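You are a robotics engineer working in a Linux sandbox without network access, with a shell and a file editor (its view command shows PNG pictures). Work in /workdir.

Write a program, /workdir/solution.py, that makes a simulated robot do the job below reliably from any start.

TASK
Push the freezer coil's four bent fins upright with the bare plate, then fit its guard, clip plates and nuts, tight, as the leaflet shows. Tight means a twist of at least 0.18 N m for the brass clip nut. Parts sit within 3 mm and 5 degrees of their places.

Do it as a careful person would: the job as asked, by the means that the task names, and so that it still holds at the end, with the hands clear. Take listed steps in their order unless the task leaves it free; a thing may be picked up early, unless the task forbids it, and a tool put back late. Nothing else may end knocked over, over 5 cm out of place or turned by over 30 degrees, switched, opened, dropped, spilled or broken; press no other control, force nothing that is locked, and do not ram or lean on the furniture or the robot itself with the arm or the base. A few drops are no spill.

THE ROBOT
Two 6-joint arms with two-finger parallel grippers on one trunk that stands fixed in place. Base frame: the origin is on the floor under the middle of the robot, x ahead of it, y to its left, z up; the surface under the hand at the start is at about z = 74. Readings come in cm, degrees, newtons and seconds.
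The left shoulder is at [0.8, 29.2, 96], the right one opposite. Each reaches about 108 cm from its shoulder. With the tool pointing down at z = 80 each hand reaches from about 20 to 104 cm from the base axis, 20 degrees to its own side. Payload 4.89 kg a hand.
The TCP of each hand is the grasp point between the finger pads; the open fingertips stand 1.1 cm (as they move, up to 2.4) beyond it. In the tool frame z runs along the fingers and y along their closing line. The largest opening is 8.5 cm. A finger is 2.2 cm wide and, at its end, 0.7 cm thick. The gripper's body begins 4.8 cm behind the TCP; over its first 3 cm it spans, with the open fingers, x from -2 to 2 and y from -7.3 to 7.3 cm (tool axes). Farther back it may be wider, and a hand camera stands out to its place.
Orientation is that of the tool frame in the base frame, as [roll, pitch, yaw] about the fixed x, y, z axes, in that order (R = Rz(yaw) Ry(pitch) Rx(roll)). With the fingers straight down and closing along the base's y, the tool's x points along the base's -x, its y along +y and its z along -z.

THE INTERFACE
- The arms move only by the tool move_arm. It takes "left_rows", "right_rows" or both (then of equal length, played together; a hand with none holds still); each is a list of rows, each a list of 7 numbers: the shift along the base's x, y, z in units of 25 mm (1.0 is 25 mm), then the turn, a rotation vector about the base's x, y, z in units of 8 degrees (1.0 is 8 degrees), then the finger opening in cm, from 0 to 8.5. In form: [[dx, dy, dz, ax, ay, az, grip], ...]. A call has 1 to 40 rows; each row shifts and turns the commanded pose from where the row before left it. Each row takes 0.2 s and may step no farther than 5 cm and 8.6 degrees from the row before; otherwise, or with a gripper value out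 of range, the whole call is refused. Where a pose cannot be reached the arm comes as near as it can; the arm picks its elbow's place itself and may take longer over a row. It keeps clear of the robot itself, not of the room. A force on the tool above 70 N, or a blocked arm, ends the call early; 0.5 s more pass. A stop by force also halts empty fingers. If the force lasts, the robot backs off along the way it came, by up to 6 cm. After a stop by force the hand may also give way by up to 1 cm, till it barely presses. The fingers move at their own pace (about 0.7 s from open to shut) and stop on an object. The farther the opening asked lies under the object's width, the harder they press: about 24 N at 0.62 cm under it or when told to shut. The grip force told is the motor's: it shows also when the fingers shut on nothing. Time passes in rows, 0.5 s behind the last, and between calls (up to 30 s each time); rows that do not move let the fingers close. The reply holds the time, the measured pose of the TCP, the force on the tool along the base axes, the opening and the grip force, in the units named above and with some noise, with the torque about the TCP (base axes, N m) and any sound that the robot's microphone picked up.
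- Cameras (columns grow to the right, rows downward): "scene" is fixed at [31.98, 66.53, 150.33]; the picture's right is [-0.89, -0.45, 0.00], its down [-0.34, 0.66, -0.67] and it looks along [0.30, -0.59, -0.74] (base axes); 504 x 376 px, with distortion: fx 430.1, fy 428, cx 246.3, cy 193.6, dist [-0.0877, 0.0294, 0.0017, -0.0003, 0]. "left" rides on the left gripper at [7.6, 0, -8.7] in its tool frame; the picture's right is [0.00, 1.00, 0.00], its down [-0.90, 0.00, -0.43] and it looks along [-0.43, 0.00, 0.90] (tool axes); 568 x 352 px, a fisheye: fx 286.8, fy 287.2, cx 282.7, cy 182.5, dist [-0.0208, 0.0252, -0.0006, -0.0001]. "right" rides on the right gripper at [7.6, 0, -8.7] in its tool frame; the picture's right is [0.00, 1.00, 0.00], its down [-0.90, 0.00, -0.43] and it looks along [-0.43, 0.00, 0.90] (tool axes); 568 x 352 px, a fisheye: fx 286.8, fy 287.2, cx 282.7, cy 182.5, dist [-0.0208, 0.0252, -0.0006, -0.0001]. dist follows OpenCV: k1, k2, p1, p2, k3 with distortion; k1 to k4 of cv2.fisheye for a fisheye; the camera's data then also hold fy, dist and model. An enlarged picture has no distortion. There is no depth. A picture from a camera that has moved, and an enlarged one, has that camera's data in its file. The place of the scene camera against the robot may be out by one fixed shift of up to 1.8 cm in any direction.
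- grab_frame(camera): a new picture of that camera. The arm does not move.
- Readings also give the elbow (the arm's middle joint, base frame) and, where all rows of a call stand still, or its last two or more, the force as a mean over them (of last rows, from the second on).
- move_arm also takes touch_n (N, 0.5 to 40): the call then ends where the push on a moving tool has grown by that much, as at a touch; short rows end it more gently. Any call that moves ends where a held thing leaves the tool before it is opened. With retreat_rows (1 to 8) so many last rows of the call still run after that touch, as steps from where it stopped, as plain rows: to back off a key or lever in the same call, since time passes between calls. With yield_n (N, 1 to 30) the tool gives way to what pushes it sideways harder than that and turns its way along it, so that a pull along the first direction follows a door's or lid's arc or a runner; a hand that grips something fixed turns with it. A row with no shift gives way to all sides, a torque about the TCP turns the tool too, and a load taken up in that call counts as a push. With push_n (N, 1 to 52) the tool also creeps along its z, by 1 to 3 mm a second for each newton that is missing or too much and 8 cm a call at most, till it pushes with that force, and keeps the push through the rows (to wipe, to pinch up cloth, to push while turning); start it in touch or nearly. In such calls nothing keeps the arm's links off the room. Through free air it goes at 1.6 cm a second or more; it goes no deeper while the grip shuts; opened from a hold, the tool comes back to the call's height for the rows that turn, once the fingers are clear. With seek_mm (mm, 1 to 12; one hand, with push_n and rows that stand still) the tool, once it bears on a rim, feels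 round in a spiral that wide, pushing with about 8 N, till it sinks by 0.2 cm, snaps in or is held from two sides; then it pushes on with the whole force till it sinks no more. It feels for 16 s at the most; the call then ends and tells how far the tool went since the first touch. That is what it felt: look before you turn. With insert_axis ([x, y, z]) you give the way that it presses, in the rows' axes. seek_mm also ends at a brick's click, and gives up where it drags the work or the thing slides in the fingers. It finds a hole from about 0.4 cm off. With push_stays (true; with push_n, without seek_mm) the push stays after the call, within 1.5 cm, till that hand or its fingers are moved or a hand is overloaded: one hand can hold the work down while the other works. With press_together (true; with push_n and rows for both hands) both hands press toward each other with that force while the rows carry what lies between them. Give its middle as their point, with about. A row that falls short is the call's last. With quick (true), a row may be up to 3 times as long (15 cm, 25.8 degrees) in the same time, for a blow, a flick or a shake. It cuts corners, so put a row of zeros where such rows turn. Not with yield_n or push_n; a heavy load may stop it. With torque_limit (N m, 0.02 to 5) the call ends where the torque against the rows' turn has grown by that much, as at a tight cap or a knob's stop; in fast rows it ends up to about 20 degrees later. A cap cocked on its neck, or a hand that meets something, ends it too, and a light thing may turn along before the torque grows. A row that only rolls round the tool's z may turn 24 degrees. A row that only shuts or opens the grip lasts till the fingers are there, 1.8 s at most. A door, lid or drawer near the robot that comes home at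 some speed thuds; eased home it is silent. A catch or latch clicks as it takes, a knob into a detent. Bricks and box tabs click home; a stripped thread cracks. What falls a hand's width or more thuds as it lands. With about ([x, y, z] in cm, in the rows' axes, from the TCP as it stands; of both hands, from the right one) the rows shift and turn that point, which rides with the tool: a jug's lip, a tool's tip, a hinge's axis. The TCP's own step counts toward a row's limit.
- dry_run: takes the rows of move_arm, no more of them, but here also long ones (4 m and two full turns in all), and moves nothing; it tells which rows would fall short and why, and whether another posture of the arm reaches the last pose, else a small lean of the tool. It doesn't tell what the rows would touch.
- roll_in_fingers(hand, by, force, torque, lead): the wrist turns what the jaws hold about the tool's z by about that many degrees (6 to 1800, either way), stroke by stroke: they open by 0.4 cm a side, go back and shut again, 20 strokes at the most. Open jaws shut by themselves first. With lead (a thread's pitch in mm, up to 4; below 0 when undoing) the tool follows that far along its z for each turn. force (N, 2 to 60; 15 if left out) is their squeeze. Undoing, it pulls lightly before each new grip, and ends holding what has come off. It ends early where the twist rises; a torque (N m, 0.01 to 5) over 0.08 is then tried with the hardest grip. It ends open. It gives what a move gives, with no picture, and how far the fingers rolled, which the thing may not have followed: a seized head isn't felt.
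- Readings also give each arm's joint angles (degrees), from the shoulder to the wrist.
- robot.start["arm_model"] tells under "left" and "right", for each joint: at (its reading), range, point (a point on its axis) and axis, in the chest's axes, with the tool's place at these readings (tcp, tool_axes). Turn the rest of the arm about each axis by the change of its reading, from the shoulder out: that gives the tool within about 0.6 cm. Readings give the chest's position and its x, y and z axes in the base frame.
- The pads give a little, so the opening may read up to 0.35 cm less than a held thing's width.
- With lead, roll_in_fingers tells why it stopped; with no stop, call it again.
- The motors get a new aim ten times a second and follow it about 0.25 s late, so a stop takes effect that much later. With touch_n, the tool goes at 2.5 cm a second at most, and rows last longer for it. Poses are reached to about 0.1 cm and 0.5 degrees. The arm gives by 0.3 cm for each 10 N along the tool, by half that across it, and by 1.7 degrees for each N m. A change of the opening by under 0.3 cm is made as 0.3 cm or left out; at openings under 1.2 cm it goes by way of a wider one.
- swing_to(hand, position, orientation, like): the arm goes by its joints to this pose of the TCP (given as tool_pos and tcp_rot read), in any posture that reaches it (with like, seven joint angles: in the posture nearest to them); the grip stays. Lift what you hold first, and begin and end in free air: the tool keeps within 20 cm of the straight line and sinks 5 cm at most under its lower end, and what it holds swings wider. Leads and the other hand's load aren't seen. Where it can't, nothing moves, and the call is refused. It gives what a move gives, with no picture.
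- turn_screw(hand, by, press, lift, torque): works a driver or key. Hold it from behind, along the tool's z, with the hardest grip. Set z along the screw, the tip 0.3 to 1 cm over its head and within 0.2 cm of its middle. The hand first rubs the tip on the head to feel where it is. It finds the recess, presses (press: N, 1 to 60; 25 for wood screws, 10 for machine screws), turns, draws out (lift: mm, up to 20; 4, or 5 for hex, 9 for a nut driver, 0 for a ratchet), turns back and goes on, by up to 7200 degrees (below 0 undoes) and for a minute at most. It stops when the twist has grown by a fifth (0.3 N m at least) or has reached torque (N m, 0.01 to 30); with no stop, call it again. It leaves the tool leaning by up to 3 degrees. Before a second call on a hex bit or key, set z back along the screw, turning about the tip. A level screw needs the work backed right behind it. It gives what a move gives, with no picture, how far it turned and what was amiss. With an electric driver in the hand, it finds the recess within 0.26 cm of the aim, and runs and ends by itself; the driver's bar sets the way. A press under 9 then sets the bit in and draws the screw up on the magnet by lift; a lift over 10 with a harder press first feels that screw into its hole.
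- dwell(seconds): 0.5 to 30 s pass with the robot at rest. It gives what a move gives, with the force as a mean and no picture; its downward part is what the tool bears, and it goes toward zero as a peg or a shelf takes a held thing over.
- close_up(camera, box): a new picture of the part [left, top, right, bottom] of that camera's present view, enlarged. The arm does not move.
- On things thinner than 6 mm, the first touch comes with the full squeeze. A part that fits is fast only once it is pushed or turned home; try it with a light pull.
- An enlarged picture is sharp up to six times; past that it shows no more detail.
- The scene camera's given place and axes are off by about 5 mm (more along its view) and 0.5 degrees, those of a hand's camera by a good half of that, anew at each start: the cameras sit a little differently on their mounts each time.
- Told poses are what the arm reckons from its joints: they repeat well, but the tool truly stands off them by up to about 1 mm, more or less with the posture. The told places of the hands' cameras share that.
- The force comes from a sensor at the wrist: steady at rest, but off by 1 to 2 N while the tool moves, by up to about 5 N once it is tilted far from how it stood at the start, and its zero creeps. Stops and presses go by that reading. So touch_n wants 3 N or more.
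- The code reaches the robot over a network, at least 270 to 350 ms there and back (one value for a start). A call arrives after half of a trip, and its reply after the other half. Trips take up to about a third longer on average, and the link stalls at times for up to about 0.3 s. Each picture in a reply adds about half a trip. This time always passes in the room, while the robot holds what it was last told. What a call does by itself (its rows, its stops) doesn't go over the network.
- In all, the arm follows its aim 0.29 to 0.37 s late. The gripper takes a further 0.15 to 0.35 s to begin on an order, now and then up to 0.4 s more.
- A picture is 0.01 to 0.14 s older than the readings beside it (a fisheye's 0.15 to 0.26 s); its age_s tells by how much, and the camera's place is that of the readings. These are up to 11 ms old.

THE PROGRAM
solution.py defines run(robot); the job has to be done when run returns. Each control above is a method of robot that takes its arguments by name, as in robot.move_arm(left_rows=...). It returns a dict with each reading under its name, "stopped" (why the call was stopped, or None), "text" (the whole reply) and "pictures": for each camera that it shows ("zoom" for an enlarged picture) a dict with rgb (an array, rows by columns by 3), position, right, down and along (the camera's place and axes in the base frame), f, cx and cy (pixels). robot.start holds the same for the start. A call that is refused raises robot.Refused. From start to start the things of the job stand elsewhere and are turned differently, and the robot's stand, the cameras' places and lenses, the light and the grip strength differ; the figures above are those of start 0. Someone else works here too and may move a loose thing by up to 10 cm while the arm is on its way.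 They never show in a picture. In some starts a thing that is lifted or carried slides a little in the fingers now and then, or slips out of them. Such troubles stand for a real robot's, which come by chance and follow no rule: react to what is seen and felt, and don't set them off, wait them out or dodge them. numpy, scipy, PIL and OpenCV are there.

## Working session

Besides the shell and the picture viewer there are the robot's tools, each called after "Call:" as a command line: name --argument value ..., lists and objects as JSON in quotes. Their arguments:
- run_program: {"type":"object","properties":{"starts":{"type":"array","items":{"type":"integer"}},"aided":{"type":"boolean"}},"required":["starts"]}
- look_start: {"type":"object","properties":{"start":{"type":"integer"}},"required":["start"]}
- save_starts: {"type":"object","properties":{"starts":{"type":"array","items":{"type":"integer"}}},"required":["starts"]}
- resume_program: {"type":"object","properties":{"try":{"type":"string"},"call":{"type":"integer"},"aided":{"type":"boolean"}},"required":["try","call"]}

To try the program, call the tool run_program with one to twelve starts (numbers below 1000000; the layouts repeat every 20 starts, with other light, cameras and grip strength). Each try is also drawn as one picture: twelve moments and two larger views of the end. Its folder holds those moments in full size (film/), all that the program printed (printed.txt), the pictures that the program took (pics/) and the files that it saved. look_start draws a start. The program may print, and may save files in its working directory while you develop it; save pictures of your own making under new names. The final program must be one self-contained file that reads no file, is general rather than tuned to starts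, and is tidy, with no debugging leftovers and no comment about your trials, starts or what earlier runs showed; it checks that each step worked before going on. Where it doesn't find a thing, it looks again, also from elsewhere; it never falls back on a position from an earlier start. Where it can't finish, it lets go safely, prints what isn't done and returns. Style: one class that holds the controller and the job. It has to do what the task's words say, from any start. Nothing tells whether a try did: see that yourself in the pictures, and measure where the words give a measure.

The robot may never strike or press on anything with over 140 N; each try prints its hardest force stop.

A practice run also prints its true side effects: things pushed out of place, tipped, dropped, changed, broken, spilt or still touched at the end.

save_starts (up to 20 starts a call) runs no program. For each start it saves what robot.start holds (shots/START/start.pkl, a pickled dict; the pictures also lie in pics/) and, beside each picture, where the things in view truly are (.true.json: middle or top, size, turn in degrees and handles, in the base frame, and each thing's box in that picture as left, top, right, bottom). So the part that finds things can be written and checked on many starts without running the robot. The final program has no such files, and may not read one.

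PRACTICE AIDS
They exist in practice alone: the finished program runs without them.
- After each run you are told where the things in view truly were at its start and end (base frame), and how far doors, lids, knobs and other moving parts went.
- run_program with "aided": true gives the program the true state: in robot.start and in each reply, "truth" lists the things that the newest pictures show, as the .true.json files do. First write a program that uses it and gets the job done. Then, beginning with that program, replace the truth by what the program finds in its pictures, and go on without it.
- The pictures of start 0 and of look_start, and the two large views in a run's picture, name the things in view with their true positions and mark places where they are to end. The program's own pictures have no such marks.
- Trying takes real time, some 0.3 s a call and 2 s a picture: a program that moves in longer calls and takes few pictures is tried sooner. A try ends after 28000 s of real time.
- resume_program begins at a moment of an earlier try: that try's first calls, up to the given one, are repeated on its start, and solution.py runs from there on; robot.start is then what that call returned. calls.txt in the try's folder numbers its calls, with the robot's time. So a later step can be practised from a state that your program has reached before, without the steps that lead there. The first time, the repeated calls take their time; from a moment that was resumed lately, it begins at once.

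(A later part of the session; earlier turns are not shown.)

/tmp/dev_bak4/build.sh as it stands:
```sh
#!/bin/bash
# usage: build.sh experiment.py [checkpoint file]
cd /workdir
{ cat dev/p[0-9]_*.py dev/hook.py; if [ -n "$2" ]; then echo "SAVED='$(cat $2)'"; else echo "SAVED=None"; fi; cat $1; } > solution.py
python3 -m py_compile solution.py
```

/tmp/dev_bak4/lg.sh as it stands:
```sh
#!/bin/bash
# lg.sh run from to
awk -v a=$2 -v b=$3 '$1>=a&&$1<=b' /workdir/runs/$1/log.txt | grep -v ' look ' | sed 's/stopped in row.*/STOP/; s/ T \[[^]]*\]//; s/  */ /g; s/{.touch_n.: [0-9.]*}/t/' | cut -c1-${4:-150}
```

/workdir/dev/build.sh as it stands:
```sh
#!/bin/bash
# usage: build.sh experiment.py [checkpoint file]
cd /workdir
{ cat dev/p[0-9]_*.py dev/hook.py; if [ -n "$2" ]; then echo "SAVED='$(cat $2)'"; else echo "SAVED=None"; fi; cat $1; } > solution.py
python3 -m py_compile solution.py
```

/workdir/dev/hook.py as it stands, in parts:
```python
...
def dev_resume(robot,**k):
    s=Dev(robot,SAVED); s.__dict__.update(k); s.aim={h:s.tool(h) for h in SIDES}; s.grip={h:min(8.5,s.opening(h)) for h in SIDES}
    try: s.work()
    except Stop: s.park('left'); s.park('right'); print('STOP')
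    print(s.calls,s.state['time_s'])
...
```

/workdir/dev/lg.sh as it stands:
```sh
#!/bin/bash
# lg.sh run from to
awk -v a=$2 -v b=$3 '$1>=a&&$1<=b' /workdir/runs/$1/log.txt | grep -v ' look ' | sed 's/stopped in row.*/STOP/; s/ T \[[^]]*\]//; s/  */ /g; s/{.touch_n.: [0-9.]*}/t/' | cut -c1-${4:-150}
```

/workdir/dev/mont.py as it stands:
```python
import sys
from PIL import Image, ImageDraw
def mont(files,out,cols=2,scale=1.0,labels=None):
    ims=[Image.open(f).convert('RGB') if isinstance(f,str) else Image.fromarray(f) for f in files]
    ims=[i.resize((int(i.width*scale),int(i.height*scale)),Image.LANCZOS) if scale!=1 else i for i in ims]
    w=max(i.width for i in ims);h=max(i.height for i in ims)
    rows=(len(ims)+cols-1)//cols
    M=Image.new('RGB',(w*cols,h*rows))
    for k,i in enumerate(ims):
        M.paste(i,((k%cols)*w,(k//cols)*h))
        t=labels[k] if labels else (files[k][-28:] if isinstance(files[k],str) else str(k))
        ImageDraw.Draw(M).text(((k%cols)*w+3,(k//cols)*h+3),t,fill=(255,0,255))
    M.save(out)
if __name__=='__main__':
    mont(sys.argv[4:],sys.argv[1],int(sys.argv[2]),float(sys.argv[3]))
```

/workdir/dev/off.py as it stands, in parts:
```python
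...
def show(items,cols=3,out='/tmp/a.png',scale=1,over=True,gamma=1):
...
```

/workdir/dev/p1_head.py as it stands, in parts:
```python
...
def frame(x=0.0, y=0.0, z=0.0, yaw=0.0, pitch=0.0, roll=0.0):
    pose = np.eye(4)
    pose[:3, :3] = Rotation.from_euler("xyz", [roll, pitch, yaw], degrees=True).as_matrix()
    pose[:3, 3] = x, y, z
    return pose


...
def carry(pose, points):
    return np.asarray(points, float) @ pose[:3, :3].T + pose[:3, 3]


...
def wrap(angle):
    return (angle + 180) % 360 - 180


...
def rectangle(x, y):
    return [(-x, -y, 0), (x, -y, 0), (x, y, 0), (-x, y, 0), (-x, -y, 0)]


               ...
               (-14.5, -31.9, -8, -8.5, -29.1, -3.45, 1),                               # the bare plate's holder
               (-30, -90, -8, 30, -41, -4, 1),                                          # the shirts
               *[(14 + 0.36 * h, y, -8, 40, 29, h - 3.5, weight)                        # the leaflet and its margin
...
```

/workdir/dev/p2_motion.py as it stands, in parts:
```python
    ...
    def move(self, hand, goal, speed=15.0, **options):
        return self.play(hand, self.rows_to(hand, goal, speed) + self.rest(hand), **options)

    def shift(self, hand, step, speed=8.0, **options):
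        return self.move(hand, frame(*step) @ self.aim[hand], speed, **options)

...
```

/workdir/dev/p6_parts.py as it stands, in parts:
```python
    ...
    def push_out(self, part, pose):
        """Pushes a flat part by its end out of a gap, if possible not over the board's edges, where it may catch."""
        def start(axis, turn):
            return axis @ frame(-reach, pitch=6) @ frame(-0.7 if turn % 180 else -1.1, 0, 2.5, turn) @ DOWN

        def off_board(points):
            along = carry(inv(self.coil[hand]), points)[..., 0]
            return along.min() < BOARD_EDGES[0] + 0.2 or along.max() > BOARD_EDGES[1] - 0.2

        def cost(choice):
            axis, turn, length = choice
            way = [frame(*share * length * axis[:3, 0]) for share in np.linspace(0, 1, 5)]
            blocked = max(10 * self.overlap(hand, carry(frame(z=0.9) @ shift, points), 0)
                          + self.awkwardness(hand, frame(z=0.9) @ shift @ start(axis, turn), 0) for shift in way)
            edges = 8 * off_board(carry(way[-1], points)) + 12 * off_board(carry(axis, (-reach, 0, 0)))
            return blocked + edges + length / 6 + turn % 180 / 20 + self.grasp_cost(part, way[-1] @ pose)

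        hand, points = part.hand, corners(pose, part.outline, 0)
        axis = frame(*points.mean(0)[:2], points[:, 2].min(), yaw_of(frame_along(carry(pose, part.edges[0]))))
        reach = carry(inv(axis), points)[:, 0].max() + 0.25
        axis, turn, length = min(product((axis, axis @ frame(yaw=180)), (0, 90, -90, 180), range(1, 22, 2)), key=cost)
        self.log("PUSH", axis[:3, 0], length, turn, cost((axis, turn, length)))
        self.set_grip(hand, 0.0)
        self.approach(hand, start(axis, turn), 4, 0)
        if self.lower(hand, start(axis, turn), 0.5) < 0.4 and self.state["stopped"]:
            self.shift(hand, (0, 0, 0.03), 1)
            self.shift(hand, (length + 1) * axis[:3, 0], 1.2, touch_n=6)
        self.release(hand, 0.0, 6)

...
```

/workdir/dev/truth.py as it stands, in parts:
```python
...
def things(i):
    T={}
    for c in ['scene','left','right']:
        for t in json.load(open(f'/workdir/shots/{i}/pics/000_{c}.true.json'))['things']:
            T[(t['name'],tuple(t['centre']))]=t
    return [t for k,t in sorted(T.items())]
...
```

```bash
cd /workdir && python3 -c "
exec(open('dev/off.py').read())
show([('037_start224',n) for n in (64,65,66,94,95,96)],3,'/tmp/a.png',0.8)
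" ; grep -A8 PUSH runs/037_start224/log.txt | grep "touch_n': 6" | cut -c1-420
```

```text
253 612s    . move r {'touch_n': 6} [ 51.16 -20.55  77.44] [-173.8    0.1  -85.1] F [0.1, -0.3, 1.4] T [0.04, 0.02, 0.02] op 0.0 16.6 stopped in row 13 (right hand): the force on the tool changed by as much as was asked; the commanded pose now lies on the row's line, as far along as the tool got 
274 677s    . move r {'touch_n': 6} [ 49.96 -20.38  77.41] [-173.9    0.   -85.2] F [-0.7, -0.1, 2.9] T [-0.01, 0.09, 0.02] op 0.0 16.3 stopped in row 14 (right hand): the force on the tool changed by as much as was asked; the commanded pose now lies on the row's line, as far along as the tool got 
295 742s    . move r {'touch_n': 6} [ 48.99 -20.65  77.41] [-173.8    0.   -85.3] F [-0.3, 0.1, 2.6] T [-0.01, 0.0, 0.01] op 0.0 15.9 stopped in row 14 (right hand): the force on the tool changed by as much as was asked; the commanded pose now lies on the row's line, as far along as the tool got 
316 807s    . move r {'touch_n': 6} [ 48.5  -20.55  77.4 ] [-173.8   -0.1  -85.5] F [-1.7, 0.0, 4.0] T [-0.01, 0.0, 0.01] op 0.0 16.3 stopped in row 11 (right hand): the force on the tool changed by as much as was asked; the commanded pose now lies on the row's line, as far along as the tool got 
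338 874s    . move r {'touch_n': 6} [ 48.54 -20.64  77.43] [-173.8   -0.1  -85.4] F [-0.6, -0.2, 1.9] T [0.01, -0.07, 0.01] op 0.0 16.6 stopped in row 8 (right hand): the force on the tool changed by as much as was asked; the commanded pose now lies on the row's line, as far along as the tool got 
360 940s    . move r {'touch_n': 6} [ 47.21 -20.78  77.43] [-173.9   -0.1  -85.4] F [-0.9, -1.3, 3.9] T [0.1, 0.04, 0.04] op 0.0 16.3 stopped in row 14 (right hand): the force on the tool changed by as much as was asked; the commanded pose now lies on the row's line, as far along as the tool got 
382 1007s    . move r {'touch_n': 6} [ 46.34 -20.77  77.4 ] [-174.    -0.3  -85.6] F [-0.2, -1.1, 3.0] T [0.14, 0.03, 0.02] op 0.0 16.4 stopped in row 13 (right hand): the force on the tool changed by as much as was asked; the commanded pose now lies on the row's line, as far along as the tool got 
```

View /tmp/a.png

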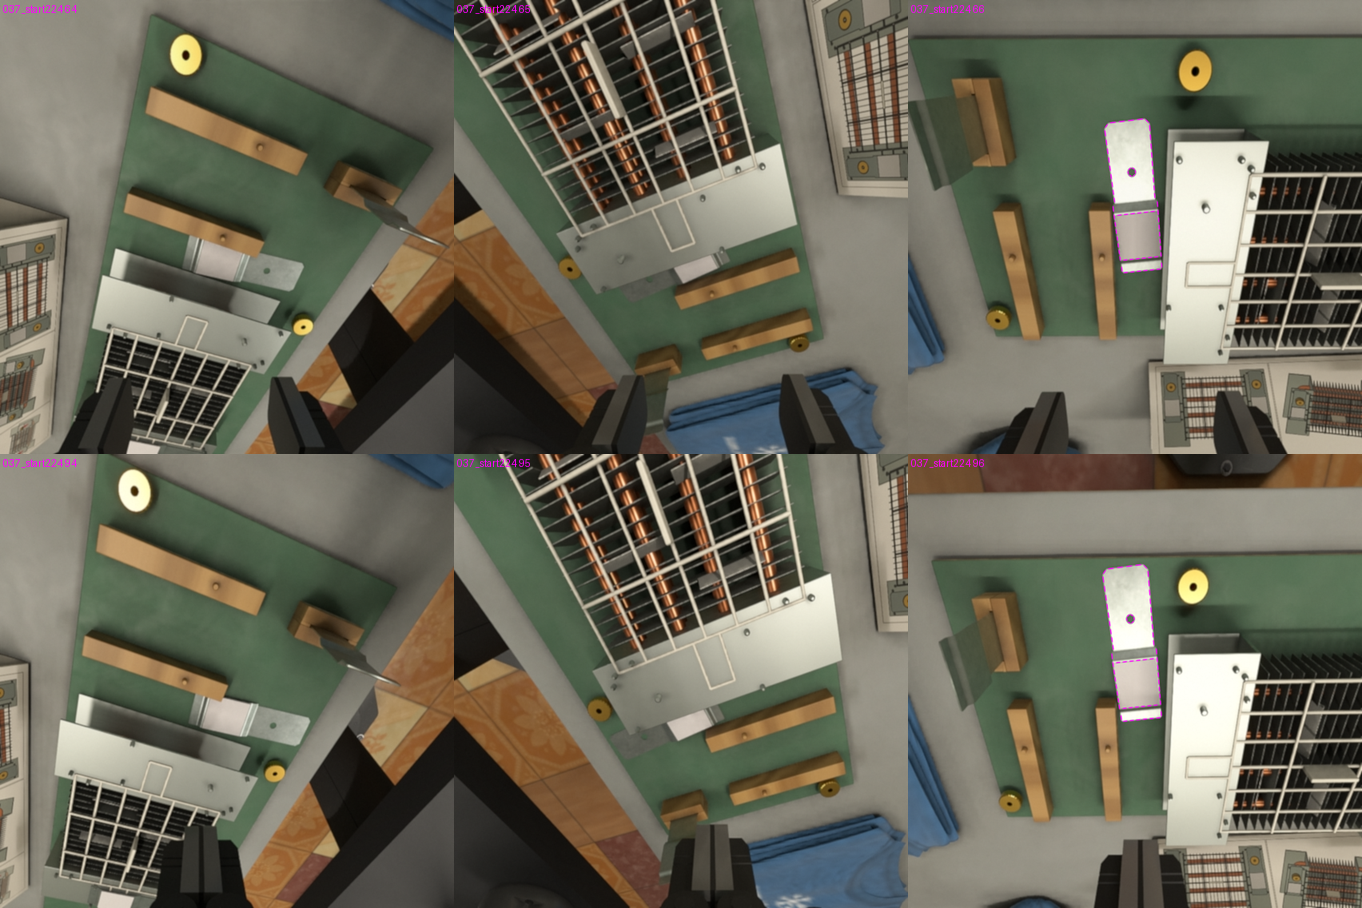

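```bash
cd /workdir && cat dev/truth.py; python3 -c "
exec(open('dev/off.py').read())
for s in range(20):
    T=things(s)
    if s==0:
        for k,v in T.items(): print(k,{a:b for a,b in v.items() if a not in('box',)})
" 2>&1 | cut -c1-260 | head -40; grep -n "MISHAP\|plan " runs/037_start233/log.txt | cut -c1-220 | tail -8; grep " look " runs/037_start233/log.txt | tail -3
```

```text
import pickle,json,numpy as np
def things(i):
    T={}
    for c in ['scene','left','right']:
        for t in json.load(open(f'/workdir/shots/{i}/pics/000_{c}.true.json'))['things']:
            T[(t['name'],tuple(t['centre']))]=t
    return [t for k,t in sorted(T.items())]
def start(i): return pickle.load(open(f'/workdir/shots/{i}/start.pkl','rb'))
Traceback (most recent call last):
  File "<string>", line 6, in <module>
    for k,v in T.items(): print(k,{a:b for a,b in v.items() if a not in('box',)})
               ^^^^^^^
AttributeError: 'list' object has no attribute 'items'
706:483 1277s plan 24.47 [ 1.5   6.23  6.21 10.95] tilt 147 at [ -3.11 -41.64  -6.71] [-0.09 -0.53 -0.84] grasp [ 0.08  0.29 -0.95] (array([-0.09, -0.64, -0.76]), 90)
707:483 1277s MISHAP a part lies where the fingers cannot get at it
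737:500 1316s plan 23.67 [ 1.5   6.23  6.21 10.95] tilt 147 at [ -3.19 -41.62  -6.65] [-0.09 -0.53 -0.84] grasp [ 0.07  0.29 -0.95] (array([-0.09, -0.64, -0.76]), 90)
738:500 1316s MISHAP a part lies where the fingers cannot get at it
767:517 1354s plan 24.04 [ 1.5   6.23  6.21 10.95] tilt 147 at [ -3.12 -41.61  -6.67] [-0.09 -0.53 -0.84] grasp [ 0.08  0.29 -0.96] (array([-0.09, -0.64, -0.76]), 90)
768:517 1354s MISHAP a part lies where the fingers cannot get at it
800:534 1392s plan 24.84 [ 1.5   6.23  6.21 10.95] tilt 148 at [ -3.13 -41.63  -6.76] [-0.09 -0.52 -0.85] grasp [ 0.05  0.13 -0.99] (array([-0.11, -0.76, -0.64]), 90)
801:534 1392s MISHAP a part lies where the fingers cannot get at it
554 1446s look right 156
556 1450s look right 157
559 1455s look right 158
```

```bash
cd /workdir && python3 -c "
exec(open('dev/off.py').read())
for s in range(20):
    T=things(s)
    if s==0:
        for t in T: print({a:b for a,b in t.items() if a not in('box',)})
" 2>&1 | cut -c1-200 | head -24; grep " look " runs/037_start233/log.txt | awk '$1>=525 && $1<=535'; python3 -c "
exec(open('dev/off.py').read())
show([('037_start233',n) for n in (148,149,150,151)],4,'/tmp/a.png',0.6)
"
```

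```text
{'name': 'brass clip nut', 'centre': [49.6, -12.2, 75.7], 'size': [2.7, 2.7, 1.7], 'yaw': -172.0, 'tilt': 0, 'foot_top_z': [74.9, 76.6]}
{'name': 'brass clip nut', 'centre': [74.4, -32.6, 74.8], 'size': [2.7, 2.7, 1.7], 'yaw': -55.0, 'tilt': 0, 'foot_top_z': [74.0, 75.7]}
{'name': 'first bent freezer fin', 'centre': [61.9, 2.6, 80.7], 'moves': 'turns', 'axis': [0.99, -0.16, 0.0], 'pivot': [61.9, 2.9, 79.9], 'now': 22.0, 'shut_open': [0.0, 33.0]}
{'name': 'folded work shirt', 'centre': [56.8, -59.5, 76.9], 'size': [28.6, 37.2, 2.0], 'yaw': -98.0, 'tilt': 0, 'foot_top_z': [76.0, 77.9]}
{'name': 'folded work shirt', 'centre': [58.6, -59.2, 74.9], 'size': [28.6, 37.2, 2.0], 'yaw': -100.0, 'tilt': 0, 'foot_top_z': [73.6, 76.2]}
{'name': 'fourth bent freezer fin', 'centre': [68.2, -8.6, 80.7], 'moves': 'turns', 'axis': [0.99, -0.16, 0.0], 'pivot': [68.3, -8.2, 79.9], 'now': 22.0, 'shut_open': [0.0, 33.0]}
{'name': 'freezer coil', 'centre': [65.6, -2.7, 78.9], 'size': [30.4, 21.6, 8.0], 'yaw': -99.0, 'tilt': 0, 'foot_top_z': [74.9, 82.8]}
{'name': 'freezer coil leaflet', 'centre': [92.5, 0.3, 87.3], 'size': [42.0, 19.3, 26.5], 'yaw': -96.0, 'tilt': 0, 'foot_top_z': [74.0, 100.5]}
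{'name': 'green kit board', 'centre': [63.1, -2.4, 76.2], 'size': [72.0, 29.0, 4.4], 'yaw': -99.0, 'tilt': 0, 'foot_top_z': [74.0, 78.4]}
{'name': 'padded clip plate', 'centre': [63.7, -33.3, 78.0], 'size': [14.4, 4.4, 0.6], 'yaw': -9.0, 'tilt': 0, 'foot_top_z': [77.7, 78.3]}
{'name': 'padded clip plate', 'centre': [65.1, -24.5, 78.0], 'size': [14.4, 4.4, 0.6], 'yaw': -9.0, 'tilt': 0, 'foot_top_z': [77.7, 78.3]}
{'name': 'second bent freezer fin', 'centre': [70.0, -2.1, 80.7], 'moves': 'turns', 'axis': [-0.99, 0.16, 0.0], 'pivot': [69.9, -2.4, 79.9], 'now': 22.0, 'shut_open': [0.0, 33.0]}
{'name': 'standing bare plate', 'centre': [49.4, -30.7, 82.1], 'size': [14.4, 4.5, 0.5], 'yaw': 81.0, 'tilt': 91, 'foot_top_z': [74.9, 89.2]}
{'name': 'third bent freezer fin', 'centre': [62.1, -3.9, 80.7], 'moves': 'turns', 'axis': [-0.99, 0.16, 0.0], 'pivot': [62.0, -4.2, 79.9], 'now': 22.0, 'shut_open': [0.0, 33.0]}
{'name': 'wire guard', 'centre': [72.1, 32.7, 76.2], 'size': [27.3, 17.3, 2.7], 'yaw': -97.0, 'tilt': 0, 'foot_top_z': [74.8, 77.7], 'handles': [[72.1, 32.7, 76.6]]}
527 1378s look right 149
529 1382s look right 150
532 1388s look right 151
534 1392s look right 152
```

View /tmp/a.png

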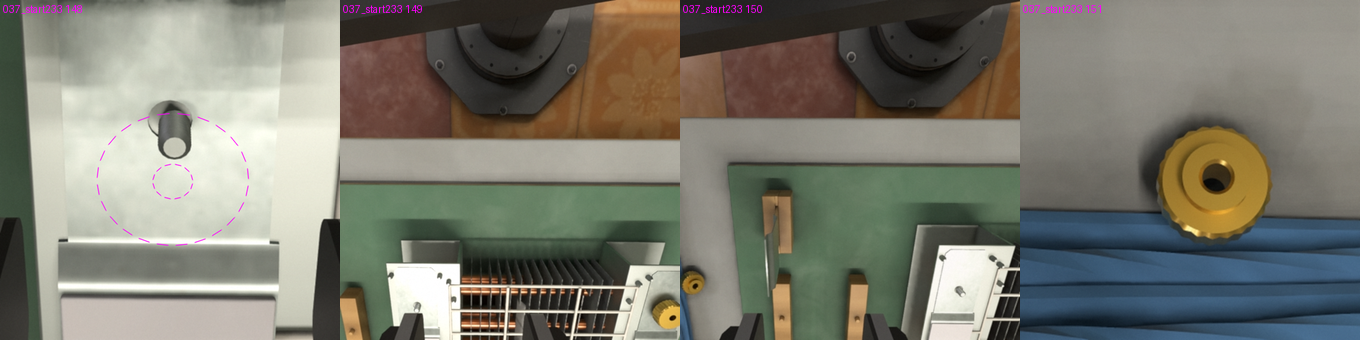

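```bash
cd /workdir && python3 -c "
exec(open('dev/off.py').read())
for s in range(20):
    T=things(s)
    c=[t for t in T if t['name']=='freezer coil'][0]; y=wrap(c['yaw']+90); y=y if abs(y)<90 else wrap(y+180)
    C=frame(*c['centre'][:2],81.9,y); out=[]
    for t in T:
        if 'shirt' in t['name']:
            P=inv(C)@frame(*t['centre'],t['yaw']); r=carry(P,rectangle(t['size'][0]/2,t['size'][1]/2)); out.append((np.round(r.min(0)[:2]).tolist(),np.round(r.max(0)[:2],1).tolist(),round(t['foot_top_z'][1]-81.9,1)))
    print(s,round(y),out,{t['name'] for t in T}-{t['name'] for t in things(0)})
"
```

```text
0 -9 [([-19.0, -72.0], [19.0, -42.9], -4.0), ([-17.0, -72.0], [20.8, -42.3], -5.7)] set()
1 10 [([-18.0, -72.0], [19.2, -42.7], -4.0), ([-17.0, -71.0], [20.9, -42.2], -5.7)] set()
2 -4 [([-19.0, -72.0], [18.8, -42.7], -4.0)] set()
3 4 [([-19.0, -72.0], [18.8, -42.8], -4.0), ([-17.0, -72.0], [20.8, -42.0], -5.7)] set()Traceback (most recent call last):
  File "<string>", line 9, in <module>
    P=inv(C)@frame(*t['centre'],t['yaw']); r=carry(P,rectangle(t['size'][0]/2,t['size'][1]/2)); out.append((np.round(r.min(0)[:2]).tolist(),np.round(r.max(0)[:2],1).tolist(),round(t['foot_top_z'][1]-81.9,1)))
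                                ~^^^^^^^
KeyError: 'yaw'
```

```bash
cd /workdir && cp -r dev /tmp/dev_bak5 && python3 - <<'E'
import re
p='dev/p1_head.py'; s=open(p).read()
a="(-30, -90, -8, 30, -41, -4, 1),                                          # the shirts"
b="(-22, -75, -8, 24, -42.3, -4, 0.6),                                      # the shirts"
assert a in s; open(p,'w').write(s.replace(a,b))
p='dev/p6_parts.py'; s=open(p).read()
a="""            self.shift(hand, (length + 1) * axis[:3, 0], 1.2, touch_n=6)
"""
b="""            end = frame(*(length + 1) * axis[:3, 0]) @ self.aim[hand]
            for _ in range(length):
                if not self.move(hand, end, 1.2, touch_n=6) or norm(self.state[hand + "_contact_force"]) > 6:
                    break
"""
assert a in s; open(p,'w').write(s.replace(a,b))
E
cat > /tmp/r.py <<'E'

def run(robot): dev_resume(robot, skip=(3,), bent=[], last=6)
E
dev/build.sh /tmp/r.py runs/037_start224/ck_5.txt; ls runs/037_start233/ck*; grep CHECKPOINT runs/037_start233/log.txt
```

```text
runs/037_start233/ck_1.txt
runs/037_start233/ck_2.txt
runs/037_start233/ck_4.txt
runs/037_start233/ck_5.txt
runs/037_start233/ck_6.txt
runs/037_start233/ck_7.txt
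27 49s CHECKPOINT 1
48 93s CHECKPOINT 2
150 351s CHECKPOINT 4
269 645s CHECKPOINT 5
305 726s CHECKPOINT 6
380 1048s CHECKPOINT 7
```

Call:
resume_program --try "037_start224" --call 236

```text
start 224: the program ran to its end; ended at 858 s after 110 calls; force stops 0; side effects: none; picture: runs/038_start224/film.png
truly, at the start (base frame, cm): wire guard middle [48.1, 23.8, 76.2], turned -1.0 degrees; padded clip plate middle [53.0, -24.3, 78.0], turned -1.0 degrees; padded clip plate middle [52.9, -33.3, 78.0], turned -1.0 degrees; brass clip nut middle [58.2, -37.3, 75.7], turned -171.0 degrees; brass clip nut middle [35.2, -15.9, 75.7], turned -40.0 degrees; second bent freezer fin middle [54.5, -1.5, 80.7], turned to 22.0 degrees (shut 0.0, open 33.0); first bent freezer fin middle [45.9, 1.9, 80.7], turned to 22.0 degrees (shut 0.0, open 33.0); third bent freezer fin middle [47.0, -4.5, 80.7], turned to 22.0 degrees (shut 0.0, open 33.0); fourth bent freezer fin middle [53.8, -8.2, 80.7], turned to 22.0 degrees (shut 0.0, open 33.0); freezer coil middle [50.3, -2.8, 78.9], turned -91.0 degrees; freezer coil leaflet middle [75.8, 1.7, 87.3], turned -89.0 degrees; green kit board middle [47.8, -2.8, 76.2], turned -91.0 degrees; folded work shirt middle [49.9, -60.2, 76.9], turned -89.0 degrees; folded work shirt middle [51.6, -59.7, 74.9], turned -92.0 degrees; standing bare plate middle [38.4, -32.8, 82.1], turned 89.0 degrees
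truly, at the end (base frame, cm): wire guard middle [50.3, -2.7, 83.2], turned -91.0 degrees; padded clip plate middle [47.3, 9.6, 82.2], turned 0.0 degrees; padded clip plate middle [47.1, -15.1, 82.2], turned 0.0 degrees; brass clip nut middle [58.2, -37.3, 75.7], turned -171.0 degrees; brass clip nut middle [35.2, -15.9, 75.7], turned -40.0 degrees; standing bare plate middle [38.4, -32.8, 82.1], turned 89.0 degrees; folded work shirt middle [49.9, -60.2, 76.9], turned -89.0 degrees; folded work shirt middle [51.6, -59.7, 74.9], turned -92.0 degrees; short return bend middle [64.0, 50.7, 76.7], turned -91.0 degrees; short return bend middle [64.1, 58.3, 76.7], turned -91.0 degrees; short return bend middle [69.5, 50.7, 76.7], turned -91.0 degrees
truly, parts that move: second bent freezer fin turns from 0 (shut) to 33 (open) degrees: 22 at the start, 22 to 22 on the way, 22 at the end; first bent freezer fin turns from 0 (shut) to 33 (open) degrees: 22 at the start, 22 to 22 on the way, 22 at the end; third bent freezer fin turns from 0 (shut) to 33 (open) degrees: 22 at the start, 22 to 22 on the way, 22 at the end; fourth bent freezer fin turns from 0 (shut) to 33 (open) degrees: 22 at the start, 22 to 22 on the way, 22 at the end
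Mishap: the clip plate had to be pushed out of a gap.
Mishap: the clip plate had to be pushed out of a gap.
Mishap: the clip plate had to be pushed out of a gap.
STOP
289 858.2
```

```bash
cd /workdir && dev/lg.sh 038_start224 0 400 130 | grep -A14 "PUSH" | grep "PUSH\|move r t" ; grep "take" runs/038_start224/log.txt; cat > /tmp/r.py <<'E'

def run(robot): dev_resume(robot, skip=(3,), bent=[])
E
sed -i 's/s=Dev(robot,SAVED); s.__dict__.update(k); s.aim=/s=Dev(robot,SAVED); s.boxes=set(FIXED_BOXES)|{STANDING_PLATE_BOX,GUARD_TAB_BOX}\&s.boxes; s.__dict__.update(k); s.aim=/' dev/hook.py; dev/build.sh /tmp/r.py runs/037_start233/ck_7.txt
```

```text
189 584s PUSH [-1. -0.08 0. ] 9 -90 17.324914617103264
193 603s . move r t [ 53.76 -20.1 77.31] [-174. 0.1 -85.2] F [-0.7, -0.6, 2.4] op 0.0 16.3 STOP
195 610s . move r t [ 51.13 -20.34 77.42] [-173.8 0.1 -85.3] F [-1.4, -0.2, 3.5] op 0.0 16.6 STOP
196 614s . move r t [ 50.65 -20.4 77.41] [-173.8 0.1 -85.3] F [-0.9, -0.4, 3.2] op 0.0 16.3 STOP
197 616s . move r t [ 49.68 -20.44 77.42] [-173.8 0.1 -85.3] F [-0.9, -0.4, 1.2] op 0.0 15.9 STOP
198 618s . move r t [ 48.84 -20.49 77.41] [-173.8 0.1 -85.3] F [-2.0, -1.2, 3.3] op 0.0 15.6 STOP
199 620s . move r t [ 48.28 -20.6 77.4 ] [-173.8 0.2 -85.3] F [-1.6, -0.5, 3.0] op 0.0 16.3 STOP
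200 622s . move r t [ 47.17 -20.67 77.44] [-173.4 0.2 -85.2] F [-0.6, -0.3, 1.7] op 0.0 16.4 STOP
201 625s . move r t [ 46.61 -20.7 77.4 ] [-174. 0.2 -85.3] F [-1.4, -0.4, 2.0] op 0.0 16.4 STOP
202 626s . move r t [ 46.13 -20.74 77.39] [-173.6 0.2 -85.3] F [-1.4, -0.2, 3.3] op 0.0 16.5 STOP
203 628s . move r t [ 45.9 -20.77 77.41] [-174. -0.1 -85.2] F [-2.8, -0.2, 4.8] op 0.0 16.3 STOP
219 669s PUSH [-1. -0.08 0. ] 3 -90 14.011798076330702
222 685s . move r t [ 47.29 -20.84 77.3 ] [-174.1 0. -85.6] F [-0.5, -0.4, 2.0] op 0.0 16.0 STOP
224 692s . move r t [ 44.7 -21.01 77.41] [-173.9 0. -85.6] F [-1.3, -0.5, 2.7] op 0.0 16.5 STOP
225 696s . move r t [ 44.24 -21.11 77.41] [-173.9 0. -85.6] F [-1.1, -0.1, 2.0] op 0.0 15.7 STOP
226 698s . move r t [ 44.05 -21.09 77.41] [-173.9 0. -85.6] F [-2.7, 0.3, 4.4] op 0.0 16.5 STOP
242 738s PUSH [-1. -0.07 0. ] 1 -90 13.67724535400727
245 754s . move r t [ 45.42 -20.9 77.34] [-174.2 0.1 -85.7] F [-0.4, 0.0, 2.1] op 0.0 15.8 STOP
247 761s . move r t [ 43.55 -21.09 77.44] [-174.1 0.1 -85.7] F [2.2, -0.6, 4.1] op 0.0 16.2 
264 804s take clip plate cost 2.1 hold [3.35 0.   2.25] [0. 0. 0.] place [ -6.15 -12.41   0.  ]
```

Call:
resume_program --try "037_start233" --call 484

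```text
start 233: the program ran to its end; ended at 1751 s after 128 calls; force stops 0; side effects: none; picture: runs/039_start233/film.png
truly, at the start (base frame, cm): wire guard middle [49.2, 17.7, 76.2], turned -8.0 degrees; padded clip plate middle [48.1, -30.7, 78.0], turned -8.0 degrees; padded clip plate middle [46.8, -39.6, 78.0], turned -8.0 degrees; brass clip nut middle [54.9, -35.4, 75.7], turned 87.0 degrees; brass clip nut middle [43.8, -44.2, 75.7], turned -8.0 degrees; second bent freezer fin middle [52.4, -8.3, 80.7], turned to 22.0 degrees (shut 0.0, open 33.0); first bent freezer fin middle [44.3, -3.7, 80.7], turned to 22.0 degrees (shut 0.0, open 33.0); fourth bent freezer fin middle [50.8, -14.7, 80.7], turned to 22.0 degrees (shut 0.0, open 33.0); standing bare plate middle [32.5, -37.3, 82.1], turned 82.0 degrees; third bent freezer fin middle [44.6, -10.2, 80.7], turned to 22.0 degrees (shut 0.0, open 33.0); freezer coil middle [48.1, -9.0, 78.9], turned -98.0 degrees; freezer coil leaflet middle [73.8, -15.9, 87.3], turned -92.0 degrees; green kit board middle [45.6, -8.6, 76.2], turned -98.0 degrees; folded work shirt middle [40.5, -65.9, 76.9], turned -97.0 degrees; folded work shirt middle [42.3, -65.6, 74.9], turned -99.0 degrees
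truly, at the end (base frame, cm): wire guard middle [48.0, -9.0, 83.2], turned -98.0 degrees; padded clip plate middle [46.7, 3.7, 82.2], turned -8.0 degrees; padded clip plate middle [43.1, -20.9, 82.2], turned -8.0 degrees; brass clip nut middle [43.7, 4.1, 82.9], turned 112.0 degrees; brass clip nut middle [40.2, -20.4, 82.9], turned 2.0 degrees; folded work shirt middle [40.5, -65.9, 76.9], turned -97.0 degrees; standing bare plate middle [32.5, -37.2, 82.1], turned 82.0 degrees; folded work shirt middle [42.3, -65.6, 74.9], turned -99.0 degrees; short return bend middle [68.3, 42.4, 76.7], turned -98.0 degrees
truly, parts that move: second bent freezer fin turns from 0 (shut) to 33 (open) degrees: 22 at the start, 22 to 22 on the way, 22 at the end; first bent freezer fin turns from 0 (shut) to 33 (open) degrees: 22 at the start, 22 to 22 on the way, 22 at the end; fourth bent freezer fin turns from 0 (shut) to 33 (open) degrees: 22 at the start, 22 to 22 on the way, 22 at the end; third bent freezer fin turns from 0 (shut) to 33 (open) degrees: 22 at the start, 22 to 22 on the way, 22 at the end
The job is done.
508 1750.8
```

```bash
cd /workdir && python3 dev/final.py && cp solution.py /tmp/final_040.py
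```

```text
lines 1338 longest 120 over 120: []
unused ['__init__']
```

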